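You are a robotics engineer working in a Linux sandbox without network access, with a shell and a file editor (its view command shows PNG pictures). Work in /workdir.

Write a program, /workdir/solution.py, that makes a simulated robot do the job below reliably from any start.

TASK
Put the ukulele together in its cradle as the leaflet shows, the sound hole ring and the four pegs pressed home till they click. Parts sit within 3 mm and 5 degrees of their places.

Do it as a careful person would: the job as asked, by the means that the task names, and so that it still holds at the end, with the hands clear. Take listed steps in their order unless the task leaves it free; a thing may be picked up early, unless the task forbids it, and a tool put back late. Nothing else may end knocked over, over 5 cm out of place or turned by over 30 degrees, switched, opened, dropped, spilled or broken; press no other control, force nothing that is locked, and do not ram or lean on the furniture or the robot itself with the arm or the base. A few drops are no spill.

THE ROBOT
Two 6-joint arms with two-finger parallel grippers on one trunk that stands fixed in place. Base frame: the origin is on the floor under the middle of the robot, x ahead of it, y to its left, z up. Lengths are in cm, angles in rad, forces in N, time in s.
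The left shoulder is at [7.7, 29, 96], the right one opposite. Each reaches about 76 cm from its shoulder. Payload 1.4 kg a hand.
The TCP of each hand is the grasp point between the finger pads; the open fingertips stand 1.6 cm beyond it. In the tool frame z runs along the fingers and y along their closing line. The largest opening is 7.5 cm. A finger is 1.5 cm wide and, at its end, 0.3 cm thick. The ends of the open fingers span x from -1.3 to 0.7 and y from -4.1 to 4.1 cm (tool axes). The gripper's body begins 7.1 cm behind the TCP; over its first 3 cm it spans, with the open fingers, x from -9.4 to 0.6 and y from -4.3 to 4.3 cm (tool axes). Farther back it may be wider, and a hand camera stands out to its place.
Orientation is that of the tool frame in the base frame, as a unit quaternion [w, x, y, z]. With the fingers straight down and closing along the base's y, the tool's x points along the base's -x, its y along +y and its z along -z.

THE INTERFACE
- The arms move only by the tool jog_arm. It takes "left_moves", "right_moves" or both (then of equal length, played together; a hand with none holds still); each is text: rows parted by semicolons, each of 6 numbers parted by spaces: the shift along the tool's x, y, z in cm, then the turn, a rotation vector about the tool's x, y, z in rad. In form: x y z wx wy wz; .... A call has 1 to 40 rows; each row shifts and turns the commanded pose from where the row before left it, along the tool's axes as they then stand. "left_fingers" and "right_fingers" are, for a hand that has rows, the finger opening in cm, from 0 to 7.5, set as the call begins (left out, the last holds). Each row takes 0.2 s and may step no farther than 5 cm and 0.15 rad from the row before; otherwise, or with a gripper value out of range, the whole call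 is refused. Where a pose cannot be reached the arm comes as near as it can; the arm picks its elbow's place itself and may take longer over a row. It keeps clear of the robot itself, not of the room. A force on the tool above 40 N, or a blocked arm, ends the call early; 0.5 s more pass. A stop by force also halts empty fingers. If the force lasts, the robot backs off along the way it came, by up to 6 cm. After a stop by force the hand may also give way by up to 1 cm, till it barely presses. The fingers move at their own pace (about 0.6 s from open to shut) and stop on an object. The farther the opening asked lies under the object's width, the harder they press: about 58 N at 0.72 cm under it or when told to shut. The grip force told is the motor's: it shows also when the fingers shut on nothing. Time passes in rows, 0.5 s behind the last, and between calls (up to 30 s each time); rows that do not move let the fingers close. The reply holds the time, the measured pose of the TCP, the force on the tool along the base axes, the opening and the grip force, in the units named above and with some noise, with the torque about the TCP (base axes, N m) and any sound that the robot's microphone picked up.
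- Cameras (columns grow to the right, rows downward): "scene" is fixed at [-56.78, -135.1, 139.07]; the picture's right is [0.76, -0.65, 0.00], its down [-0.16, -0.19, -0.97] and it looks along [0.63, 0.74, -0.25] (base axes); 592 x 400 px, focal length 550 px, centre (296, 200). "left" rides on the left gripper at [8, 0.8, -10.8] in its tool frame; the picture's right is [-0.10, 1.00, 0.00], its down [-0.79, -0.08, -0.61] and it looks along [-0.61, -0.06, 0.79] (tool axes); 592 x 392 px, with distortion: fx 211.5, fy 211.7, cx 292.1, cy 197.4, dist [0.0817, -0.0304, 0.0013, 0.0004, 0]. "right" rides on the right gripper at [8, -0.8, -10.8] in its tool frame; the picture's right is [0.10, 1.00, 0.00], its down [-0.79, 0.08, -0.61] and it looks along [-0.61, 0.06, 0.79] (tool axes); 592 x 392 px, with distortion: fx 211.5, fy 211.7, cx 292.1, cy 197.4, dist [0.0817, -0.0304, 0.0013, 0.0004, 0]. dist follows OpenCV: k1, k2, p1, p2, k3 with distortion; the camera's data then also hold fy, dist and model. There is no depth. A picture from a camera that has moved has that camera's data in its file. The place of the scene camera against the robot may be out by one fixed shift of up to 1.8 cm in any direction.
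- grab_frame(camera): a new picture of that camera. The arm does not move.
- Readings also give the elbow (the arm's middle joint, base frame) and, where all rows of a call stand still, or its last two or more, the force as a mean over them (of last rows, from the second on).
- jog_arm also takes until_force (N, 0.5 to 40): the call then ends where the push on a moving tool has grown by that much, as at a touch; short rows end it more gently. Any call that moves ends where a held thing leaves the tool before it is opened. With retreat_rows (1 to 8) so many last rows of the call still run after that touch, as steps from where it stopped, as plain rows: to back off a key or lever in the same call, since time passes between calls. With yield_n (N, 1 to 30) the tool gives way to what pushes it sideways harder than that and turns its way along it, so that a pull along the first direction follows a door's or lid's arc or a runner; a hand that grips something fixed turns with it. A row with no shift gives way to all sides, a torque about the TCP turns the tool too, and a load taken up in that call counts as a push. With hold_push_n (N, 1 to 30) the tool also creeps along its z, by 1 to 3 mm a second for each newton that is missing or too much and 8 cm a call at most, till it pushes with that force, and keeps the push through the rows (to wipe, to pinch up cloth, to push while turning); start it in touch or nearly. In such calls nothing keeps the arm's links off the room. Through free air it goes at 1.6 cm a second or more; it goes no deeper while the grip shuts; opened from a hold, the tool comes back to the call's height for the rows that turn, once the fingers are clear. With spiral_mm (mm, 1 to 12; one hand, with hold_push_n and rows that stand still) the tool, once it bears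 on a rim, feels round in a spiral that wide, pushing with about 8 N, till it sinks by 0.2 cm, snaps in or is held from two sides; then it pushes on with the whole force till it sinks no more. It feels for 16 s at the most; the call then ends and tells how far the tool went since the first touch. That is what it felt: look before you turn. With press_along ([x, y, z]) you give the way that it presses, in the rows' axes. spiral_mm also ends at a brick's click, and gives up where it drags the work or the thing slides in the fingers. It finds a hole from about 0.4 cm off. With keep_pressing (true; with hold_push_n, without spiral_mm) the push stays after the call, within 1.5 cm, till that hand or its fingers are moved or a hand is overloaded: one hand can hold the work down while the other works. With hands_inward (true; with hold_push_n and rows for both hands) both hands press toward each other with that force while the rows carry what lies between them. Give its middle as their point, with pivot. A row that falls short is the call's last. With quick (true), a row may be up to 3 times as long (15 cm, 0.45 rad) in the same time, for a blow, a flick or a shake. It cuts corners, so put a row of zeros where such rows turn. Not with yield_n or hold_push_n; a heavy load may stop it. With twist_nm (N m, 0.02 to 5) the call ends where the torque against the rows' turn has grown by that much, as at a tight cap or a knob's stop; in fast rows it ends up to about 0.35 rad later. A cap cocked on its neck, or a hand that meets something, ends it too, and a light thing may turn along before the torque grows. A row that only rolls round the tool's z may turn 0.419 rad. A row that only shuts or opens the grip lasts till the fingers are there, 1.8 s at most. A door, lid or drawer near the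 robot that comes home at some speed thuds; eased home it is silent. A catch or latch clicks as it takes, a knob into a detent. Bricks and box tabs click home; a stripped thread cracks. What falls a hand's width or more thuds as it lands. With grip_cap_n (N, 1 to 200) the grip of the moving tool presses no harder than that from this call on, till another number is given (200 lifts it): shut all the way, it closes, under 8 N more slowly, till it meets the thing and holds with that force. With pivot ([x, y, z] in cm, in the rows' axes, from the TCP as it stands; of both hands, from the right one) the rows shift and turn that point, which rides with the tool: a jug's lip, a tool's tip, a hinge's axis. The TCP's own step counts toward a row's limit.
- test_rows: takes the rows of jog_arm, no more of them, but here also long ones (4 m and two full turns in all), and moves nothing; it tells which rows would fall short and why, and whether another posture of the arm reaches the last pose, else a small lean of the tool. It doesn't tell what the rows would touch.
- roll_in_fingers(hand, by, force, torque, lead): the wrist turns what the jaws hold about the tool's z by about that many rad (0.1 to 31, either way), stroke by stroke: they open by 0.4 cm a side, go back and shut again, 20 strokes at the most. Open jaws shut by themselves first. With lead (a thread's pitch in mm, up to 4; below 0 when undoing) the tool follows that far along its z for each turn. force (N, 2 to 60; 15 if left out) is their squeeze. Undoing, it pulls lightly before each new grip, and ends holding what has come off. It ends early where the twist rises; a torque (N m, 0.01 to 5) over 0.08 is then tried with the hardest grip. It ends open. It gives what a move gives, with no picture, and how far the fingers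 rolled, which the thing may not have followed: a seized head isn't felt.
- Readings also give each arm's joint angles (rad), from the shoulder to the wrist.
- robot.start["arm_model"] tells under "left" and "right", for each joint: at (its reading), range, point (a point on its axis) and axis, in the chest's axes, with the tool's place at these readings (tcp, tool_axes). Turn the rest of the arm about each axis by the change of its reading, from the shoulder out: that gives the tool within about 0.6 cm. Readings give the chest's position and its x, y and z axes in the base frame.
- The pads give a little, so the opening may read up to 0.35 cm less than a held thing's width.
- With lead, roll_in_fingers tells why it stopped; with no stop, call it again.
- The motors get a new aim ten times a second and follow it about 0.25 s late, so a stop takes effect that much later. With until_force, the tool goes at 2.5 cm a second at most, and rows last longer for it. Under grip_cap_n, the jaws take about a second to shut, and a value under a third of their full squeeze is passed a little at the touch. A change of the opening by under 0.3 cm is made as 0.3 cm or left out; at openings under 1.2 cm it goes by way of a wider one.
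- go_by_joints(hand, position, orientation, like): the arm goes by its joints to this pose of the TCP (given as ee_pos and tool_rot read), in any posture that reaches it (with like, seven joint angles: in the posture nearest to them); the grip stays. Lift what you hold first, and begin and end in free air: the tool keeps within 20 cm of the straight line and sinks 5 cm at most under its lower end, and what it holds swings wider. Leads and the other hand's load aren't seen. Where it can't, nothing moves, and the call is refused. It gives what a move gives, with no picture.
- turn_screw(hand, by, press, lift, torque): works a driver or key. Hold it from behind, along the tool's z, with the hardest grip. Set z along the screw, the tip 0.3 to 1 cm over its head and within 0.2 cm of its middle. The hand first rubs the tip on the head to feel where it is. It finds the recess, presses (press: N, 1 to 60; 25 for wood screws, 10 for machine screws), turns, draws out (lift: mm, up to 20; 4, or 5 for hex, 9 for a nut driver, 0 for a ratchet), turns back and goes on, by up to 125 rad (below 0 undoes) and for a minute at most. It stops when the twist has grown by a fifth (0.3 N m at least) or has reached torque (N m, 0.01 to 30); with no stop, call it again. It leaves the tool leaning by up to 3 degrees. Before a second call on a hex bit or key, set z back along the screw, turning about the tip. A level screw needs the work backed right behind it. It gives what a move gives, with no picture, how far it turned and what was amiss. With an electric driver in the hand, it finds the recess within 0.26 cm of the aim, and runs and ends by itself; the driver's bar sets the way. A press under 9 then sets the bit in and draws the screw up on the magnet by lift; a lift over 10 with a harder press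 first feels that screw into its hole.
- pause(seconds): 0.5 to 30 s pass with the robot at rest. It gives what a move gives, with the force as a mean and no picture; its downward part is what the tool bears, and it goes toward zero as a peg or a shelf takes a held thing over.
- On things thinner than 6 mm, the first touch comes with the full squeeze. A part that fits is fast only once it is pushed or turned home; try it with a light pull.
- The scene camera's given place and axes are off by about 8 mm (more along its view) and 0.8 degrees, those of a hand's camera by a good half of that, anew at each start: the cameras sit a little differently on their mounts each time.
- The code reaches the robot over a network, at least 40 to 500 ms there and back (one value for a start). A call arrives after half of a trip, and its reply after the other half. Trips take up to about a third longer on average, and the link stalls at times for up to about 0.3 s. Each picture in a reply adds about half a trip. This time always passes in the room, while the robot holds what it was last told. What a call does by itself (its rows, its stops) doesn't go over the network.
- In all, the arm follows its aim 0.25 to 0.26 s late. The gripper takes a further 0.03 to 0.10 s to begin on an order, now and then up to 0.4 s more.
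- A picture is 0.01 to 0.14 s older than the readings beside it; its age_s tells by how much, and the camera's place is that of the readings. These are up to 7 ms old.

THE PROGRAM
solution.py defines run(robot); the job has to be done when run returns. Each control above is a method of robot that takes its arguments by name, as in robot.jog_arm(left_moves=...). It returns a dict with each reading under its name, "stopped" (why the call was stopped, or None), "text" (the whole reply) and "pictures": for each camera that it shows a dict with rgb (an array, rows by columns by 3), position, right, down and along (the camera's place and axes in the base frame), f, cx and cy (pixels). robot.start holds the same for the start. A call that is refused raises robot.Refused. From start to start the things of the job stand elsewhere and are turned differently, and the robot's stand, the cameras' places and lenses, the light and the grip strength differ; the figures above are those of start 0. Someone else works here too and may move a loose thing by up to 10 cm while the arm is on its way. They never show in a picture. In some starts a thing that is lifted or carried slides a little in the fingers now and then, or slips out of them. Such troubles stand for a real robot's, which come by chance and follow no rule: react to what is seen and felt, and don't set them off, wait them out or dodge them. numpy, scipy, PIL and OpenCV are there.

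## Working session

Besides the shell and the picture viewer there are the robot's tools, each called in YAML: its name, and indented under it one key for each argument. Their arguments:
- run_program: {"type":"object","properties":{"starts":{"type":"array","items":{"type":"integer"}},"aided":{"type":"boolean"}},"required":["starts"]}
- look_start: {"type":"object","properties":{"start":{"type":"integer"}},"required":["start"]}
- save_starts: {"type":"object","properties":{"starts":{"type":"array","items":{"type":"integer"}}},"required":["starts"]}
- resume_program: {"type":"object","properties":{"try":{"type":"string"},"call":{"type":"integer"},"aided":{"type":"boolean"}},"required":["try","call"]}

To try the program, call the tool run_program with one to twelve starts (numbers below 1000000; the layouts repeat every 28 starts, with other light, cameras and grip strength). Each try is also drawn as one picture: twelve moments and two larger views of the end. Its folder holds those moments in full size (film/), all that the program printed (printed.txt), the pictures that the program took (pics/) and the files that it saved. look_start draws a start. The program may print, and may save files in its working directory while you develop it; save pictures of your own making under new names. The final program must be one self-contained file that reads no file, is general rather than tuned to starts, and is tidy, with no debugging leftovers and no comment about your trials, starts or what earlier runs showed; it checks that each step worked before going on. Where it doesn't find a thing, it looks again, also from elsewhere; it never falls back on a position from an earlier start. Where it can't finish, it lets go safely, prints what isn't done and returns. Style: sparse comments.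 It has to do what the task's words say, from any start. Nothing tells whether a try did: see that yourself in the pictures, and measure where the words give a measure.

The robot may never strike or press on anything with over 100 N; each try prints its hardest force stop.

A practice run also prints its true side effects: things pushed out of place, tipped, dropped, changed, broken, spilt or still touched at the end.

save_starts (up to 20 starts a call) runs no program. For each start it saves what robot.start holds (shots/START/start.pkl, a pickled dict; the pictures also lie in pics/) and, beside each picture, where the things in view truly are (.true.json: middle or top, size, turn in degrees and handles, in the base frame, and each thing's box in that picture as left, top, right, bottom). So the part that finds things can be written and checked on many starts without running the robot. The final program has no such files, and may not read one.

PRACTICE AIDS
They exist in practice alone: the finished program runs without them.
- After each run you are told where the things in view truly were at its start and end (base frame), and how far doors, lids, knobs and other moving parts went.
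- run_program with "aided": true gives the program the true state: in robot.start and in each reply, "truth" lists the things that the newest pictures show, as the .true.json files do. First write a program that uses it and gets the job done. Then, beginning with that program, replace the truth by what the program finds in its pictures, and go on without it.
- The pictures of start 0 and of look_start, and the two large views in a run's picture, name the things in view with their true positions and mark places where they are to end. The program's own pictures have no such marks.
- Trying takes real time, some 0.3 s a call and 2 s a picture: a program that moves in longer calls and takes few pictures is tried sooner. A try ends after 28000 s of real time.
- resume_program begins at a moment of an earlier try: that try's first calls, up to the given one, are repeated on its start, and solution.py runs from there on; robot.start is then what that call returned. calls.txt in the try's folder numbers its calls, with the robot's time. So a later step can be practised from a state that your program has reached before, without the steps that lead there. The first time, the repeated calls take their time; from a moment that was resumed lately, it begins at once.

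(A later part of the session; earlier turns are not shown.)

```bash
cd /workdir/dev; cat src/i_hands.py
```

```text
# ---------------------------------------------------------------- handling

# Where a part is pressed on, how far the fingers are open for that, and the force.
PRESSES = dict(neck=((0, .7, 0), .6, 12), fretboard=((0, -7, .56), 2, 5), nut=((0, 0, 1.1), 1.5, 3), ring=((0, 0, .32), 4.35, 18),
               bridge=((0, .6, .9), 2, 6), saddle=((0, 0, 1.1), 1.5, 3))
# Places across a peg hole to try.
POKES = ((0, 0), (0, .18), (0, -.18), (.2, .05), (-.2, .05), (.15, .32), (-.15, .32), (.2, -.25), (-.2, -.25))
THREADED, SPANNED, BINDING = 3.55, 3.22, 2.94  # how far from home a peg stays in its hole, fits between the fingers, and needs force
LIGHT, FIRMER, HEAVY = .35, .6, 1.3  # loads for feeling, as the cm by which they would bend the arm
DIPS = dict(ring=8 * DEG, saddle=5 * DEG)
DEEP = 2.6  # a neck that is no farther from home than this would lift the body with it


class Fit:
    """A held part on its way into a seat."""

    def __init__(self, arm, seat, turn):
        self.arm, self.part, self.seat, self.turn = arm, arm.held, seat, turn
        self.tilt, self.pivot = 0 * Z, seat.probes.mean(0)

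    @property
    def probes(self):
        return apply(self.part.T, self.seat.probes)

    def goal(self, short=0., off=0 * Z, twist=0.):
        """The tool's pose with the part so far short of its place, beside it, tilted and twisted."""
        twisted = turned_about(self.pivot, rot(self.tilt + twist * Z))
        return moved(self.seat.T @ twisted @ self.turn @ inv(self.part.T), off - short * self.seat.way)

    def left(self):
        return self.arm.short_of(self.goal(), self.probes, self.seat.way)

    def off(self):
        return (apply(self.arm.T, self.probes) - apply(self.goal(self.left()), self.probes)).mean(0)

    def hover(self, clearance, off=0 * Z, tolerance=.04, tries=8):
        self.arm.settle(self.goal(self.seat.entry + clearance, off), self.probes, self.seat.way, tolerance, tries)

    def advance(self, short, off, **options):
        return self.arm.advance(self.goal(short, off), self.probes, self.seat.way, **options)

    def touch_down(self, height, off):
        """Lowers the part lightly onto what lies about so high over its place."""
        self.hover(.4 + 2 * norm(self.tilt), off, .06)
        self.advance(height + .25 + 2 * norm(self.tilt), off, stride=.2, patience=1.)
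        self.advance(-.3, off, stride=.2, patience=.4, most=.6)
        self.bear()
        return self.left()

    def bear(self, depth=LIGHT):
        self.arm.bear(self.probes.mean(0), depth)

    def wipe(self, way, beyond, most, until=lambda: False, off=0 * Z, steer=.7):
        """Slides the part over what it bears on, till it is caught or so far beyond its place."""
        return self.arm.wipe(self.goal(0, off + beyond * way), self.probes.mean(0), way, LIGHT, most, steer, until)

    def within_reach(self, tilt):
        """As much of a tilt as the arm can give the part."""
        tilted = copy.copy(self)
        for tilted.tilt in (tilt, .7 * tilt, .4 * tilt, 0 * tilt):
            if leeway(self.arm.joints(np.array([tilted.goal(), tilted.goal(self.seat.entry + .7)]))).min() > -.02:
                break
        return tilted.tilt

    def tip(self, tilt, depth=LIGHT):
        """Changes the part's tilt while it bears on its seat."""
        before, turn, self.tilt = self.goal(), norm(tilt - self.tilt), tilt
        self.bear(depth)
        if turn:
            self.arm.follow([before @ step(share * gap(before, self.goal())) for share in np.linspace(0, 1, 2 + int(turn / .025))])
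            self.bear(depth)

    def twist(self, stride, count, until=lambda: False):
        """Turns the part to and fro, by so many strides of so many degrees, under the load that it bears."""
        stops = stride * DEG * np.r_[0:count, count:-count:-1, -count:1]
        for a, b in zip(stops, stops[1:]):
            if until():
                return
            self.arm.follow([self.goal(twist=angle) for angle in np.linspace(a, b, 4)])
            log('  twist', b / DEG, self.left(), self.off(), truth(self.part)) #DEV

    def back_out(self, clearance):
        self.arm.relax()
        self.arm.line(moved(self.arm.T, (self.left() - self.seat.entry - clearance) * self.seat.way), .5)


class Hands(Scene):
    """The moves that touch things."""

    def take_hold(self, arm, T, width, name, on_floor=False):
        way = T[:3, 2]
        arm.exit = -3.5 * way
        arm.settle(backed(T, 1.6), FINGERTIPS, way, .08)
        if arm.advance(T, FINGERTIPS, way, stride=.45) and arm.short_of(T, FINGERTIPS, way) > .3:
            raise Trouble('the fingers met something beside the %s' % name)
        arm.relax()
        arm.settle(T, FINGERTIPS, 0 * way, .08, 10)
        if on_floor:
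            arm.advance(T, FINGERTIPS, -Z, .4, .15, patience=.5)
        arm.grip(0)
        log('gripped', name, width, arm.opening, gap(T, arm.T) * (1, 1, 1, 57, 57, 57)) #DEV
        arm.relax()
        return width - .5 < arm.opening < width + .3

    def pick(self, arm, part, grasp, hole=None):
        grasps = GRASPS[part.name]
        G, span, planned = grasps.approach[grasp], grasps.span[grasp], part.T @ grasps.approach[grasp]
        self.travel(arm, backed(planned, HOVER), opening_for(span, GAP + .4))
        part.loosen(.3, 3)
        view = self.look(arm, part)
        if part.name == 'bridge':
            self.face(part, view)
        if part.name == 'ring':
            part.T = min((part.T @ turn for turn in SYMMETRIES['ring']), key=lambda T: norm(gap(planned, T @ G)[3:]))
        change = gap(planned, part.T @ G)
        if norm(change[:3]) > 1.2 or norm(change[3:]) > 10 * DEG:
            raise Trouble('the %s lies otherwise than planned' % part.name)
        part.tried.append((arm, grasp))
        arm.line(backed(part.T @ G, 2), opening=opening_for(span))
        self.look(arm, part, *[self.neck] * bool(hole))
        if hole:
            part.T = hole.hanging(part)
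        if not self.take_hold(arm, part.T @ G, grasps.width[grasp], part.name, grasps.up[grasp, 2] == 0):
            self.lose(part)
            raise Trouble('the %s was missed' % part.name)
        tip = pose(FINGERTIPS[0])
        slip = gap(tip, inv(arm.T) @ part.T @ G @ tip) * (1, 0, 1, 0, 1, 0)
        part.T, part.riding, part.flat, arm.held = tip @ step(slip) @ inv(grasps.T[grasp] @ tip), True, False, part
        part.cov, part.not_at, part.handled, arm.exit = part.doubt(.04, 1.5), [], True, 3 * Z

    def lift(self, arm):
        arm.retreat(moved(arm.T, 2.8 * Z), .8)
        arm.exit = None
        self.look(arm, arm.held)

    def leave(self, arm):
        """Opens the fingers a little and draws them back."""
        arm.relax()
        T, part, arm.exit = arm.T, arm.held, -3.5 * arm.T[:3, 2]
        arm.grip(min(arm.opening + 1, 7.5))
        if part:
            part.T, part.riding, part.flat, arm.held = T @ part.T, False, False, None
            part.cov = part.doubt(.12, 2.5)
        arm.retreat(backed(arm.T, 2), .6)
        arm.retreat(moved(backed(arm.T, 2), Z), 1.5, max(arm.opening, 4))
        arm.exit = None

    def put_down(self, arm, spot):
        part = arm.held
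        self.travel(arm, moved(spot @ inv(part.T), 2 * Z))
        if part.found:
            self.look(arm, part)
        arm.exit = 3 * Z
        arm.advance(spot @ inv(part.T), FINGERTIPS, -Z, .2, .35, patience=.6)
        if arm.short_of(spot @ inv(part.T), FINGERTIPS, -Z) > 1.2:
            raise Trouble('the %s cannot be put down there' % part.name)
        self.leave(arm)
        if part.name == 'peg' and lies_on_side(part):
            self.lose(part)
            self.find(part)
            return
        if part.name != 'peg':
            middle, yaw = apply(spot, part.middle), rotvec(part.T[:3, :3] @ spot[:3, :3].T)[2]
            part.T = moved(turned_about(middle, rot(yaw * Z)) @ spot, (part.place - middle) * (1, 1, 0))
            part.flat, part.cov = part.name != 'neck', part.doubt((.15, .15, .03), (.3, .3, 2.5))
        self.look(arm, part)

    def lay_aside(self, arm):
        space, part = self.space(), arm.held
        spots, cost = free_spots(part, space, laid(self.placed(arm)))
        tool = spots @ inv(part.T)
        if not len(cost):
            raise Trouble('there is no room for the %s' % part.name)
        cost = cost + strain(arm, [tool, backed(tool, 4)]).clip(0, 10) + 50 * (leeway(arm.joints(tool)) < 0)
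        cost += CRAMPED[space.room(arm, moved(tool, .3 * Z), min(arm.opening + 1, 7.5))].clip(0, 30)
        cost += .03 * norm(tool[:, :3, 3] - arm.T[:3, 3]) + self.random.uniform(0, 1, len(cost))
        self.put_down(arm, spots[cost.argmin()])

    def insert(self, fit):
        """Brings the held part over its seat and feels it in."""
        arm, part, seat = fit.arm, fit.part, fit.seat
        feel = dict(neck=self.sink_neck, fretboard=self.pin_fretboard, nut=self.slide_nut).get(part.name, self.wipe_in)
        for attempt in range(4):
            if not attempt or part.name == 'fretboard':
                self.travel(arm, fit.goal(seat.entry + 1.5, -5.5 * X * (part.name == 'fretboard')))
                self.look(arm, part, *[self.neck] * (seat.carrier is self.neck))
            if part.name == 'fretboard':
                arm.line(fit.goal(seat.entry + 1.2))
            arm.line(fit.goal(seat.entry + .45))
            fit.hover(.45, tolerance=.1, tries=4)
            self.look(arm, part, *[self.neck] * (part.name == 'nut'))
            arm.exit = (seat.entry + 1) * Z
            done = feel(fit, np.cross(self.random.normal(0, .025 * min(attempt, 4), 3), Z))
            log('insert', part.name, attempt, done, fit.left(), fit.off(), truth(part)) #DEV
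            if done:
                return
            fit.back_out(.35)
        raise Trouble('the %s does not go in' % part.name)

    def sink_neck(self, fit, off):
        """Tips the neck so that one corner of its dovetail dips into the socket, and wipes that corner into its place.
        There the heel may still bear on the rim, so it is drawn back a little."""
        arm, seat, side = fit.arm, fit.seat, self.random.choice((-1, 1))
        corner, entered = unit(side * X + Y), lambda: fit.left() < seat.entry - .6
        fit.tilt = np.array([-2.5, 3 * side, 0]) * DEG
        fit.touch_down(seat.entry, off - .35 * corner)
        for way, beyond, most in (corner, .45, 1.), (-Y, .35, .6):
            fit.wipe(way, beyond, most, entered, steer=0)
            fit.bear(FIRMER)
        fit.twist(1.5, 2, entered)
        for pitch in (-.7, -3, 1.3, -5, -.7):
            if entered() and fit.left() > .15:
                fit.tilt = pitch * DEG * X
                arm.relax()
                arm.line(fit.goal(fit.left(), fit.off()))
                arm.press(fit.goal(), apply(fit.part.T, seat.probes.mean(0) + 2 * Z), seat.way, 3, sway=1.3 * DEG)
        fit.tilt = 0 * Z
        arm.relax()
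        return fit.left() < DEEP

    def pin_fretboard(self, fit, off):
        """Dips the narrow end and wipes it along the neck till its hole takes the pin; then swings the wide end onto the other."""
        across, along = fit.seat.T[:3, :2].T
        fit.pivot, fit.tilt = fit.seat.probes[1], 1.5 * DEG * X
        rim = fit.touch_down(fit.seat.entry, off - .5 * along)
        sunk = lambda depth: fit.left() < rim - depth
        for side, aside in (1, 0), (-1, .1), (1, -.1):
            caught = fit.wipe(side * along, .5, .7, lambda: sunk(.2), off + aside * across)
            log('caught', caught, rim, fit.left(), fit.off(), truth(fit.part)) #DEV
            if caught or sunk(.2):
                break
        fit.bear(FIRMER)
        fit.twist(.6, 3, lambda: sunk(.42))
        fit.tip(0 * Z)
        log('wipe', rim, fit.left(), fit.off(), truth(fit.part)) #DEV
        return fit.left() < min(rim, fit.seat.entry) - .2

    def wipe_in(self, fit, off):
        """Sets the part down beside its seat, which tells the rim's height, and wipes it to and fro till it is caught.
        One that goes into a hollow dips its leading edge, and is then levelled under a load that keeps it in."""
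        kind, entry = fit.seat.kind, fit.seat.entry
        ahead = fit.seat.T[:3, 0] if kind == 'saddle' else unit(fit.arm.T[:3, 0] * (-1, -1, 0))
        dip = lambda way: fit.within_reach(DIPS.get(kind, 0) * np.cross(Z, way))
        ahead = max(ahead, -ahead, key=lambda way: norm(dip(way)).round(3))
        rim = min(fit.touch_down(entry, off - .55 * ahead), entry + .22)
        dropped = lambda: fit.left() < rim - (.13 if kind == 'ring' else .28)
        for k, (side, aside) in enumerate(((1, 0), (-1, .09), (1, -.09))):
            fit.tip(dip(side * ahead))
            until = (lambda: False) if kind in DIPS else dropped
            caught = fit.wipe(side * ahead, .55, 1.1, until, off + aside * np.cross(Z, ahead), .7 * (kind != 'ring'))
            log('caught', caught, fit.left(), fit.off(), truth(fit.part)) #DEV
            if caught or dropped():
                fit.tip(0 * Z, HEAVY if kind in DIPS else FIRMER)
                log('levelled', fit.left(), fit.off(), truth(fit.part)) #DEV
                fit.twist(1.5, 3, lambda: fit.left() < rim - .4)
                fit.bear()
            log('wipe', k, caught, rim, fit.left(), fit.off(), truth(fit.part)) #DEV
            if dropped() or caught and k:
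                break
        done, fit.tilt = dropped() and not fit.tilt.any(), 0 * Z
        return done

    def slide_nut(self, fit, off):
        """Wipes the nut over the head to the fretboard's end, and back if need be. It leans, so that its rear edge catches in the groove."""
        arm, way = fit.arm, fit.seat.T[:3, 1]
        fit.tilt = NUT_TILT
        fit.touch_down(.2, -.45 * way)
        fit.wipe(way, .35, 1.)
        log('against', fit.left(), fit.off(), truth(fit.part)) #DEV
        fit.bear()
        fit.twist(1.5, 1)
        fit.wipe(-way, .2, .5, lambda: fit.left() < .15)
        log('back', fit.left(), fit.off(), truth(fit.part)) #DEV
        arm.relax()
        fit.tilt = 0 * Z
        arm.settle(fit.goal(np.clip(fit.left(), 0, .1), fit.off() * Y / 2), fit.probes, -Z, .15, 4)
        self.look(arm, fit.part, self.neck)
        return fit.left() < .4 and (abs(fit.off()[:2]) < (.6, .22)).all()

    def thread(self, fit):
        """Finds the hole with the peg's tip. Where the tip meets the head, that tells how far it is from the camera."""
        arm, part, seat = fit.arm, fit.part, fit.seat
        self.look(arm, part, self.neck)
        for y, z in POKES:
            fit.hover(1.5, tolerance=.1, tries=4)
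            self.look(arm, part, self.neck)
            fit.hover(1.3, y * Y + z * Z, .07)
            arm.exit = -(seat.entry + 1) * seat.way
            fit.advance(seat.entry - 2.2, y * Y + z * Z, patience=.6, most=1.6)
            stopped = fit.left()
            arm.relax()
            recoil = fit.left() - stopped
            self.look(arm, part, self.neck)
            log('insert peg', y, z, fit.left(), recoil, fit.off(), seat.misfit(self.placed(arm)), truth(part)) #DEV
            if fit.left() < THREADED and seat.holds(self.placed(arm)):
                return
            ray, short = unit(part.T[:3, 3] - arm.mount[:3, 3]), fit.left() - recoil - seat.entry
            if ray @ part.T[:3, 0] > .5 and abs(short) < .8:
                part.T = moved(part.T, (short - np.clip(short, -.25, .12)) * ray / (ray @ part.T[:3, 0]))
            fit.back_out(1.5)
        raise Trouble('the peg does not go in')

    def start_peg(self, fit, started):
        """Brings the held peg to where it begins to bind; from any deeper it would spring out when let go.
        If it sticks before that, its tip circles in the hole."""
        arm, part, seat = fit.arm, fit.part, fit.seat
        if not started:
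            self.travel(arm, fit.goal(seat.entry + 2))
            self.thread(fit)
        arm.exit = None
        for sway in (0, 1.5, 2.5, 3.5):
            if abs(fit.left() - BINDING) < .14 or fit.left() < BINDING - .5:
                return
            if sway and fit.left() > BINDING:
                arm.line(fit.goal(fit.left(), fit.off() * Y))
                arm.press(fit.goal(1.8, fit.off() * Y), apply(part.T, -6.3 * X), seat.way, 2.6, 0, .5, sway * DEG)
                arm.relax()
                self.look(arm, part, self.neck)
            arm.settle(fit.goal(BINDING, fit.off() * Y), fit.probes, 0 * Z, .08, 4)
            self.look(arm, part, self.neck)
            log('wobble', sway, fit.left(), fit.off(), truth(part)) #DEV

    def plan_squeeze(self, part, seat, span):
        holds = list(itertools.product((1, -1), np.arange(-45, 46, 7.5), (0, .3, -.3)))
        span = min(span, 6.7)
        poses, tilted = (np.array([seat.T @ vice(*hold, span, *sizes) for hold in holds]) for sizes in ((0, span + .8), (.8, 7.5, 1.25)))
        space, options = self.space(part), []
        for arm in self.arms:
            cost = strain(arm, [poses, moved(poses, 1.3 * Z)], [(space, poses, span + .8)])
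            cost += 12 * np.maximum(.15 - leeway(arm.joints(tilted)), 0)
            cost += [((abs(lean) - 20) / 30) ** 2 + 2 * abs(aside) for _, lean, aside in holds] + self.random.uniform(0, .3, len(holds))
            options.append((cost.min(), arm, holds[cost.argmin()]))
        cost, arm, hold = min(options, key=lambda option: option[0])
        log('SQUEEZE', cost, arm.name, np.array(hold), span) #DEV
        if np.isinf(cost):
            raise Trouble('the peg cannot be pressed home')
        return arm, hold

    def squeeze_peg(self, part, seat):
        """Presses a started peg home between the fingers: first one goes behind its button, then the other into the slot of the head."""
        measure = lambda: BUTTON_TO_SLOT - seat.misfit(part)[0]
        arm, hold = self.plan_squeeze(part, seat, measure())
        tool, opening = lambda *sizes: seat.T @ vice(*hold, *sizes), min(measure() + .8, 7.5)
        self.travel(arm, backed(tool(measure(), .5, opening, 0), 3.5), opening)
        self.look(arm, part, self.neck)
        arm.line(moved(tool(measure(), .5, opening), 1.2 * Z))
        self.look(arm, part, self.neck)
        log('SQUEEZE at', seat.misfit(part), truth(part)) #DEV
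        if measure() > BUTTON_TO_SLOT + SPANNED:
            return None
        span, tips = min(measure(), BUTTON_TO_SLOT + BINDING + .02), np.outer((-1, 1), opening / 2 * Y) + FINGERTIPS
        free = (opening - span - .35) / 2
        arm.exit, arm.heard = -3.5 * arm.T[:3, 2], ''
        arm.settle(tool(measure(), .5, opening, 1.25), tips, 0 * Z, .2, 3)
        arm.settle(tool(span, free, opening, 1.2), tips, 0 * Z, .1, 6)
        for height in (.58, .72, .84):
            T = tool(span, free, opening, height)
            arm.settle(T, tips, 0 * Z, .08)
            log('  squeeze0', height, apply(arm.T, tips) - apply(T, tips), truth(part)) #DEV
            if arm.miss(T, tips, 0 * Z) > .3:
                raise Trouble('the finger does not go into the slot')
            arm.grip(span - .1)
            if arm.opening < 7.16:
                break
            arm.grip(opening)  # the fingers had the peg by its two ends
        closed = lambda width: tool(width, 0, width + .13)
        self.close_in(arm, closed, span)
        seat.felt = arm.clicked()
        log('PEG', seat.felt, truth(part)) #DEV
        part.T = moved(part.T, np.clip(measure() - arm.opening - .1, 0, max(measure() - BUTTON_TO_SLOT, 0)) * seat.way)
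        part.T = seat.hanging(part)
        self.leave(arm)
        return arm

    @staticmethod
    def close_in(arm, closed, width):
        """Shuts the fingers step by step till the peg clicks, while the one in the slot keeps its place; rocks where it sticks."""
        stuck = 0
        while not arm.clicked() and stuck < 4 and arm.opening > BUTTON_TO_SLOT - .5:
            before, onward = arm.opening, np.clip(arm.opening - .3, BUTTON_TO_SLOT, width)
            rocks = [turned_about(FINGERTIPS[0], rot(1.5 * DEG * rot(a * np.pi / 4 * Y) @ X)) for a in range(9 * (stuck > 0))]
            arm.follow([closed(width), *(closed(onward) @ rock for rock in rocks), closed(onward)], before - .5, 2)
            width, stuck = onward, stuck + 1 if arm.opening > before - .1 else 0
            log('  squeeze', arm.opening, arm.force, stuck, gap(closed(arm.opening), arm.T) * (1, 1, 1, 57, 57, 57), truth(Part('peg'))) #DEV

    @staticmethod
    def placed(arm):
        part = copy.copy(arm.held)
        part.T = arm.T @ part.T
        return part

    def touch(self, place, opening):
        """Sets the fingertips of one of the arms on a place; returns the arm and its pose."""
        space, options = self.space(), []
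        for arm in self.arms:
            turns = np.array([leaning(a * DEG, lean * DEG) for a in range(0, 360, 10) for lean in (8, 16, 24, 32, 40, 46, 52)])
            poses = np.array([pose(place() - R @ TIP, R) for R in turns])
            cost = strain(arm, [moved(poses, -1.5 * Z), moved(poses, 3 * Z)], [(space, moved(poses, .9 * Z), opening)])
            outward = unit((place() - shoulder(arm.side) - arm.errors[:3]) * (1, 1, 0))
            cost += 1.5 * (1 + turns[:, 2, 2]) + 2 * (1 + unit(turns[:, :, 0] * (1, 1, 0)) @ outward)
            options.append((cost.min() + .02 * norm(place() - arm.T[:3, 3]), arm, turns[cost.argmin()]))
        cost, arm, R = min(options, key=lambda option: option[0])
        if np.isinf(cost):
            raise Trouble('a place cannot be pressed on')
        log('touch', arm.name, cost, R[:, 2]) #DEV
        self.travel(arm, pose(place() + 2.2 * Z - R @ TIP, R), opening)
        self.look(arm)
        T, arm.exit = pose(place() - R @ TIP, R), 3.5 * Z
        arm.settle(moved(T, .9 * Z), TIP[None], -Z, .08, 4)
        arm.advance(T, TIP[None], -Z, 3, .3, patience=.5)
        return arm, T

    def withdraw(self, arm, opening=None):
        arm.relax()
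        if arm.exit is not None:
            shift, arm.exit = arm.exit, None
            arm.retreat(moved(arm.T, shift), opening=opening)

    def press_down(self, part, seat):
        spot, opening, limit = PRESSES[part.name]
        self.arms[0].heard = self.arms[1].heard = ''
        arm, T = self.touch(lambda: apply(part.T, spot), opening)
        flush = part is self.neck and (apply(arm.T, TIP) - apply(seat.T, spot))[2] < .2
        log('PRESSED', part.name, apply(arm.T, TIP) - apply(seat.T, spot), truth(part)) #DEV
        if not flush and not arm.clicked():
            arm.press(T, TIP, -Z, limit, 3)
        self.withdraw(arm, 5)
        seat.felt = arm.clicked() if seat.kind == 'ring' else flush
        return arm

    def pinch(self, parts, chosen, shift=(0, 0, 0), room=GAP):
        """Grips one of some fitted parts where it sits, by the easiest of the chosen grasps, shifted in the part's axes."""
        grasps, options = GRASPS[parts[0].name], []
        for part, arm in itertools.product(parts, self.arms):
            cost = grasps.cost[chosen] + strain_lying(arm, grasps, chosen, part.T, self.space(part))
            options.append((cost.min(), arm, part, chosen[cost.argmin()]))
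        cost, arm, part, k = min(options, key=lambda option: option[0])
        if np.isinf(cost):
            raise Trouble('the %s cannot be reached' % part.name)
        tool = lambda: part.T @ moved(grasps.T[k], shift)
        self.travel(arm, backed(tool(), 3), opening_for(grasps.width[k], room))
        self.look(arm, self.neck)
        if not self.take_hold(arm, tool(), grasps.width[k], part.name):
            raise Trouble('the %s was missed' % part.name)
        return arm, part

    def centre_nut(self, nut, seat):
        """Pinches the nut together with the neck, which makes their sides flush."""
        nut.move_to(seat.T)
        seat.carrier.riders.append(nut)
        try:
            arm, _ = self.pinch([nut], np.flatnonzero((GRASPS['nut'].up[:, 2] > .6) & (GRASPS['nut'].width > 3)), (0, .35, -.55), 1.9)
        finally:
            seat.carrier.riders.remove(nut)
        self.leave(arm)
        return arm

    def haul(self, shifts):
        """Slides the board along x with both hands, each by its own shift. The world frame goes with the board."""
        space, holds = self.space(), {}
        for arm in self.arms:
            cost, *holds[arm] = plan_haul(arm, shifts, space)
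            log('HAUL', arm.name, holds[arm][0], cost, apply(holds[arm][1], TIP), np.arccos(-holds[arm][1][2, 2]) / DEG) #DEV
            if np.isinf(cost):
                raise Trouble('the board cannot be held')
        for arm in self.arms:
            self.park(arm)
        for arm, (_, T, width) in holds.items():
            self.travel(arm, backed(T, 3), opening_for(width), alone=False)
            self.look(arm)
            if not self.take_hold(arm, T, width, 'board'):
                raise Trouble('the board was missed')
        ends = lambda: np.array([apply(arm.T, TIP) for arm in self.arms]) * (1, 1, 0)
        before, way = ends(), np.sign(sum(shifts)) * X
        whole = {arm: max(shift * way[0], 0) for arm, (shift, _, _) in holds.items()}
        pushes = {arm: arm.pushes(moved(arm.T, whole[arm] * way), TIP, way, 1.2, rise=.4 * (way[0] < 0), swivels=True) for arm in holds}
        left = dict(whole)
        try:
            for arm in self.arms * 40:
                if left[arm] > max(0, (left[arm.partner] - 2) * whole[arm] / (whole[arm.partner] + .1) - .5):
                    force, left[arm] = next(pushes[arm])
                    if force > 20:
                        break
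        finally:
            for arm in self.arms:
                arm.relax()
            self.rebase(undoing(before, ends()))
        for arm in self.arms:
            self.leave(arm)
        for arm in self.arms:
            self.look(arm)
            log('HAULED', self.table.T[:2, 3], rotvec(self.table.T[:3, :3])[2] / DEG, arm.errors[:3], truth(self.body)) #DEV

    def rebase(self, M):
        for arm in self.arms:
            arm.errors = arm.rebased(M)
            arm.unlearn()
        self.table.T, self.views = M @ self.table.T, []
        for part in self.standing():
            if part.floor() == TABLE_Z:
                part.T = M @ part.T
                part.loosen(.5, 2)
            elif part.points[:, 2].min() < -.4:
                self.lose(part)
```

```bash
cd /workdir/dev; cat src/j_job.py src/a_base.py; cat run_a.py
```

```text
# ---------------------------------------------------------------- the job

CLICKING = ('ring', 'peg')
LEANING_NUT = pose((0, .02, .24)) @ turned_about(.55 * Z, rot(-23 * DEG * X))


SKIP = [] #DEV
class Job(Hands):
    def __init__(self, robot):
        super().__init__(robot)
        self.located, self.hauls = set(), 0

    def survey(self):
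        for arm in self.arms:
            if arm not in self.located:
                self.station(arm.partner, *PARK)
                self.locate(arm)
                self.located.add(arm)
        for place in (0, -47, 0), (1, 21, 0):
            self.glance(place)
        for part in self.parts:
            if not part.found:
                self.find(part, 6 if part.name == 'saddle' else 14)
                log('FOUND', part.name, part.found, part.place) #DEV

    def need(self, part):
        if not part.found and not self.find(part):
            raise Trouble('the %s was not found' % part.name)

    def move(self, part, seat, later=None):
        """Picks a part up and brings it to a better spot, or into its seat; then it returns the arm."""
        route = plan(self.arms, part, seat, self.space(part), later)
        if np.isinf(route.cost):
            part.put_off += 1
            part.loosen(.5, 5)
            self.look_at(part.place, part)
            raise Trouble('the %s cannot be taken' % part.name)
        arm, G = route.arm, GRASPS[part.name].T[route.grasp] #DEV
        log('ROUTE', part.name, route.cost, arm.name, 'lean/tilt', np.arcsin(G[2, :2]) / DEG, G[:3, 3], part.place, isinstance(route.target, tuple) or route.target[:3, 3]) #DEV
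        arm, started = route.arm, part.name == 'peg' and seat.holds(part)
        turn = seat.turn_of(part.T)
        self.pick(arm, part, route.grasp, seat if started else None)
        if not started:
            self.lift(arm)
            if not isinstance(route.target, tuple):
                self.put_down(arm, route.target)
                part.tried = []
                return None
            turn = route.target[1]
        fit, arm.heard = Fit(arm, seat, turn), ''
        if part.name == 'peg':
            self.start_peg(fit, started)
        else:
            self.insert(fit)
        seat.felt = arm.clicked() if part.name in CLICKING else part is self.neck and fit.left() < .15
        self.leave(arm)
        if part.name == 'peg':
            part.T, part.tried = seat.hanging(part), []
        return self.centre_nut(part, seat) if part.name == 'nut' else arm

    def clear_away(self, in_the_way, later):
        for part in self.parts:
            for _ in range(3):
                if part.last_seen is not None:
                    self.need(part)
                if part.found and not part.seat and in_the_way(part):
                    self.move(part, next(seat for seat in self.seats if seat.kind == part.name), later)

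    def after_haul(self, shifts):
        """The arms as they would stand to the board if it were slid by two shifts."""
        ends, later = np.outer(HAND_LINES, Y), [copy.copy(arm) for arm in self.arms]
        for arm in later:
            arm.errors = arm.rebased(undoing(ends, ends + np.outer(shifts, X)))
        return later

    def bring_near(self):
        """Draws the board to where the hands reach the whole neck from above, and the right one can squeeze the last peg."""
        holds = itertools.product((1, -1), range(-30, 31, 15))
        poses = np.array([self.seats[0].T @ self.seats[-1].local @ vice(*hold, 0, 7, 1.1, 7.5, 1.25) for hold in holds])
        spare = lambda arms: leeway(arms[1].joints(poses)).max()
        if spare(self.arms) > .06 or self.hauls > 3:
            return
        for right in np.arange(-1, -22, -.5):  # any farther, and the board could tip over the table's edge
            shifts = np.clip(right + 5.5, -14, 0), right
            if spare(self.after_haul(shifts)) > .14:
                break
        overhung = lambda part: part.place[0] < -21.5 or (part.points < (-22, 99, -.3)).all(1).any()
        self.clear_away(overhung, self.after_haul(shifts))
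        self.hauls += 1
        self.haul(shifts)
        log('HAUL spare', shifts, spare(self.arms)) #DEV
        if spare(self.arms) < .06:
            raise Trouble('the board is still far off')

    def clear_neck_rest(self):
        under = lambda part: part is not self.neck and (abs(part.points[:, :2] - (0, -27)) < (2.8, 15)).all(1).any()
        self.clear_away(under, self.arms)

    def work_on(self, part, seat):
        """Presses or centres a part that has started into its seat, a few times at most; else moves it."""
        self.need(part)
        started = seat.holds(part) and (seat.kind != 'peg' or seat.misfit(part)[0] > -SPANNED)
        seat.presses = seat.presses + 1 if started and seat.presses < dict(neck=np.inf, peg=4).get(seat.kind, 2) else 0
        if seat.kind == 'peg' and seat.holds(part):
            part.T = seat.hanging(part)
        if not seat.presses:
            return self.move(part, seat)
        if seat.kind == 'peg':
            return self.squeeze_peg(part, seat)
        if seat.kind == 'nut' and abs(seat.misfit(part)[0]) > HOME['nut'][0]:
            return self.centre_nut(part, seat)
        return self.press_down(part, seat)

    def fill(self, seat):
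        loose = [part for part in self.parts if part.name == seat.kind and not part.seat]
        for part in loose:
            if not part.found and part.last_seen is not None and norm(part.last_seen - seat.T[:3, 3]) < 12:
                self.find(part, 5)
        for _ in range(6):
            part = min(loose, key=lambda part: (not (part.found and seat.holds(part)), part.put_off, not part.found, part.place[0]))
            if not seat.felt:
                arm = self.work_on(part, seat)
                if not arm:
                    continue
            log('RELEASED', part.name, seat.felt, truth(part)) #DEV
            if seat.felt or seat.kind in HOME and self.confirm(part, seat):
                part.seat, seat.part, seat.presses, part.found, part.tried = seat, part, 0, True, []
                if part is self.neck:
                    self.look(arm, part)
                else:
                    part.move_to(seat.T)
                    seat.carrier.riders.append(part)
                return
            if seat.kind not in HOME:
                self.look(arm, part, *[self.neck] * (seat.carrier is self.neck))
        raise Trouble('the %s is not home' % seat.kind)

    def confirm(self, part, seat):
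        """Whether a part is home, by a picture from above and one from the side, and two more in case of doubt."""
        riders, focus = seat.carrier.riders, [self.neck] * (seat.carrier is self.neck)
        for _ in range(2):
            part.move_to(seat.T)
            part.flat, part.cov, seen, leaning = False, part.doubt(.3, 8), True, 0
            for along in (None, unit(X - .45 * Z)):
                seat.carrier.riders, part.mute = riders + [part] * (part not in riders), True
                try:
                    view = self.look_at(part.place, *focus, nearest=13, along=along)
                finally:
                    seat.carrier.riders, part.mute = riders, False
                things = self.fixtures + self.standing() + hand_things(view.opening)
                if part.name == 'nut' and along is None:
                    shifts = (0, .7, -.7, 1.4, -1.4)
                    part.T = seat.T @ pose(max(shifts, key=lambda x: self.suits(view, things, part, seat.T @ pose(x * X)) - .1 * abs(x)) * X)
                share, count = view.fit(things, [part], (6, 3, 2), part.group(), 2)[part]
                there, shown = presence(view, things, part)
                log('CONFIRM', part.name, share, int(count), there, shown, unit(part.place - (view.T @ view.mount)[:3, 3]), norm(part.place - (view.T @ view.mount)[:3, 3]), seat.misfit(part), gap(seat.T, part.T)[3:] / DEG, truth(part)) #DEV
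                snap(view, things) #DEV
                seen = seen and (share > .4 and there > .68 if part.name == 'nut' else share > .5 and there > .4)
                if part.name == 'nut':
                    leaning += self.suits(view, things, part, seat.T @ LEANING_NUT) - self.suits(view, things, part, seat.T)
                    log('CONFIRM lean', leaning) #DEV
            if seen and part.name == 'nut' and leaning > -.2 and seat.misfit(part)[1] > -.4:
                part.T = seat.T @ pose(seat.misfit(part)[0] * X) @ LEANING_NUT
            if seen and seat.holds(part, HOME):
                part.move_to(seat.T)
                return True
            if seen and seat.holds(part):
                return False
        if not seen:
            self.lose(part)
        return False

    @staticmethod
    def suits(view, things, nut, T):
        """How well a picture suits the nut in a pose, wherever along its groove."""
        before, nut.T = poses_of([nut]), T
        nut.cov = nut.doubt((.25, .05, .05), (1.5, .5, 1), False)
        score = view.fit(things, [nut], (4, 2, 2), [nut], 1.5)[nut][0] + 2 * presence(view, things, nut)[0]
        restore(before)
        return score

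    def inspect(self):
        """Looks at the parts that only lie in their seats, and takes any that has moved as loose again."""
        for seat in self.seats[1:]:
            if seat.part and seat.kind not in CLICKING and not self.confirm(seat.part, seat):
                for part in seat.part.group():
                    part.seat.carrier.riders.remove(part)
                    part.seat.part, part.seat = None, None

    def askew(self):
        """The angle between the neck and the body."""
        self.look_at((0, -14, TOP), self.body, self.neck, nearest=27)
        log('ASKEW', gap(self.seats[0].T, self.neck.T) * (1, 1, 1, 57, 57, 57), gap(np.eye(4), self.body.T) * (1, 1, 1, 57, 57, 57), truth(self.neck)) #DEV
        return gap(self.seats[0].T, self.neck.T)[5]

    def straighten(self):
        """The joint has play: swings the head by a peg till the neck is in line with the body."""
        for _ in range(5):
            angle = self.askew()
            if abs(angle) < .3 * DEG:
                return
            arm, part = self.pinch([seat.part for seat in self.seats[6:8]], np.flatnonzero(GRASPS['peg'].final))
            shift = angle * (part.place[1] - self.neck.T[1, 3]) * X
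            arm.advance(moved(arm.T, shift), FINGERTIPS, unit(shift), 0, .2, patience=2)
            self.neck.move_to(self.neck.T @ pose(turn=rot(-angle * Z)))
            self.leave(arm)
        raise Trouble('the neck stays askew')

    def put_back(self):
        for _ in range(3):
            shifts = [apply(self.table.T, (0, y, 0))[0] for y in HAND_LINES]
            if max(shifts) < 2.5:
                return
            self.haul(np.maximum(shifts, 0))

    def recover(self):
        """Gets both hands clear and empty."""
        for arm in self.arms:
            part = arm.held
            if part:
                arm.grip(0)
            if part and arm.opening < .08 and not (part.name == 'saddle' and part.found):
                self.lose(part)
                part.T, part.riding, arm.held = arm.T @ part.T, False, None
            stays = arm.held and (part is self.neck or part.name == 'peg' and arm.exit is None)
            if stays and any(seat.holds(self.placed(arm)) for seat in self.seats if seat.kind == part.name):
                self.leave(arm)
            if not arm.held and arm.exit is not None:
                arm.relax()
                arm.grip(min(arm.opening + 1, 7.5))
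            self.withdraw(arm)
        for arm in self.arms:
            if arm.held:
                self.lay_aside(arm)
            if arm.mismatches > 1:
                self.park(arm.partner)
                self.park(arm)
                arm.unlearn()
                self.locate(arm)

    def attempt(self, step, *arguments, tries=8):
        for k in range(tries):
            try:
                if k:
                    self.recover()
                step(*arguments)
                checkpoint(self) #DEV
                return
            except (Trouble, self.robot.Refused) as trouble:
                log('TROUBLE', step.__name__, trouble) #DEV
                reason = trouble
        raise Trouble(reason)

    def assemble(self):
        self.attempt(self.survey)
        self.attempt(self.bring_near)
        if not self.neck.seat:
            self.attempt(self.clear_neck_rest)
        for _ in range(8):
            try:
                for seat in self.seats:
                    if seat.kind in SKIP: continue #DEV
                    if not seat.part:
                        self.attempt(self.fill, seat, tries=4)
                self.attempt(self.straighten)
            except Trouble as trouble:
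                print('Checking the work so far, since', trouble)
                self.attempt(self.recover)
            self.attempt(self.inspect)
            if all(seat.part for seat in self.seats):
                return

    def finish(self):
        self.recover()
        self.put_back()
        if all(seat.part for seat in self.seats):
            self.straighten()

    def rest(self):
        self.recover()
        for arm in self.arms:
            self.park(arm)


def run(robot):
    job = Job(robot)
    for phase in (job.assemble, lambda: job.attempt(job.finish), lambda: job.attempt(job.rest, tries=3)):
        try:
            phase()
        except Trouble as trouble:
            print('Gave up:', trouble)
    missing = [seat.kind for seat in job.seats if not seat.part]
    print('Not fitted: ' + ', '.join(missing) if missing else 'The ukulele is put together.')
"""Assembles the ukulele kit.

Lengths are in cm. The world frame is the work board's: its origin lies on the board under the
middle of the body, x points away from the robot, y to the body's tail, z up.
"""
import collections
import copy
import itertools

import cv2
import numpy as np
from scipy.spatial import ConvexHull, cKDTree
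from scipy.spatial.transform import Rotation

DEG = np.pi / 180
X, Y, Z = np.eye(3)


def rot(vector):
    return Rotation.from_rotvec(vector).as_matrix()


def rotvec(matrix):
    return Rotation.from_matrix(matrix).as_rotvec()


def pose(place=(0, 0, 0), turn=None):
    T = np.eye(4)
    T[:3, 3] = place
    if turn is not None:
        T[:3, :3] = turn
    return T


def inv(T):
    return pose(-T[:3, :3].T @ T[:3, 3], T[:3, :3].T)


def step(d):
    return pose(d[:3], rot(d[3:]))


def gap(A, B):
    """The shift and turn, in A's axes, that lead from pose A to pose B."""
    D = inv(A) @ B
    return np.r_[D[:3, 3], rotvec(D[:3, :3])]


def apply(T, points):
    return np.asarray(points, float) @ T[:3, :3].T + T[:3, 3]


def backed(T, distance):
    return T @ pose(-distance * Z)


def moved(T, by):
    return pose(by) @ T


def turned_about(point, turn):
    return pose(point, turn) @ pose(np.negative(point))


def norm(vectors):
    return np.linalg.norm(vectors, axis=-1)


def unit(vectors):
    return vectors / (norm(vectors)[..., None] + 1e-12)


def spread(shift, turn):
    """Covariance of a pose from deviations in cm and degrees."""
    return np.diag(np.r_[np.broadcast_to(shift, 3), np.broadcast_to(turn, 3) * DEG] ** 2)


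LOG = open('log.txt', 'w') if __name__ != 'S' else None #DEV
def log(*a): #DEV
    if LOG: print(*[np.array2string(np.asarray(x), precision=2, suppress_small=True, max_line_width=200, floatmode='fixed') if isinstance(x, (float, np.ndarray, np.floating)) else x for x in a], file=LOG, flush=True) #DEV
_run=run; _Job=Job
def run(robot):
    import traceback,pickle,os,time
    global checkpoint,Job
    class Count:
        n=0; start=robot.start; Refused=robot.Refused; pics=0; k=0
        def __getattr__(s,k):
            def f(**a):
                if os.path.exists('STOP'): raise Stop
                Count.n+=1; Count.pics+=k=='grab_frame'; r=getattr(robot,k)(**a)
                if r.get('truth'): TRUTH['now']=r['truth']['things'] if isinstance(r['truth'],dict) else r['truth']
                return r
            return f
    t0=time.time(); cfg=eval(open('/workdir/dev/cfg.txt').read()); cfg={**cfg.get('all',{}),**cfg.get(int(os.getcwd().split('start')[-1]),{})}
    TRUTH['also']=cfg.get('also',('body',)); SKIP[:]=cfg.get('skip',())
    class Stop(Exception): pass
    global log
    log0=log
    def log(*a):
        log0(*a); Count.tr=getattr(Count,'tr',0)+(a[0]=='TROUBLE')
        if Count.tr>cfg.get('troubles',99) and a[0]=='TROUBLE': raise Stop
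    def checkpoint(job):
        Count.k+=1; P=job.parts+[job.body]
        pickle.dump(dict(n=Count.n,k=Count.k,table=job.table.T,hauls=job.hauls,clicked=[s.felt for s in job.seats],arms=[{a:v for a,v in vars(x).items() if a not in('robot','held','partner')} for x in job.arms],
            parts=[dict({a:v for a,v in vars(p).items() if a not in('shape','seat','riders','tried')},seat=p.seat and job.seats.index(p.seat),riders=[job.parts.index(r) for r in p.riders]) for p in P]),open('ck%d.pkl'%Count.k,'wb'))
        done=sum(bool(s.part) for s in job.seats)
        log('CHECKPOINT',Count.k,'done',done,'call',Count.n,'pics',Count.pics,'t',int(time.time()-t0))
        pickle.dump(DUMPS,open('dumps.pkl','wb'))
        if done>=cfg.get('stop',99) or Count.k>=cfg.get('stopk',99): raise Stop
    if cfg.get('ck'):
        d=pickle.load(open(cfg['ck'],'rb')); Count.n=d['n']; Count.k=d['k']-2; Arm.__init__=lambda s,r,n:vars(s).update(d['arms'][n=='right'],robot=r,held=None)
        def Job(r):
            job=_Job(r); job.table.T=d['table']; job.hauls=d['hauls']; job.located=set(job.arms)
            for s,c in zip(job.seats,d['clicked']): s.felt=c
            for p,v in zip(job.parts+[job.body],d['parts']):
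                vars(p).update(v,seat=None if v['seat'] is None else job.seats[v['seat']],riders=[job.parts[r] for r in v['riders']])
                if p.seat: p.seat.part=p
            exec(cfg.get('code',''),globals(),locals())
            return job
    try: _run(Count())
    except Stop: pass
    except Exception: print(traceback.format_exc()[-500:])
    pickle.dump(DUMPS,open('dumps.pkl','wb'))
```

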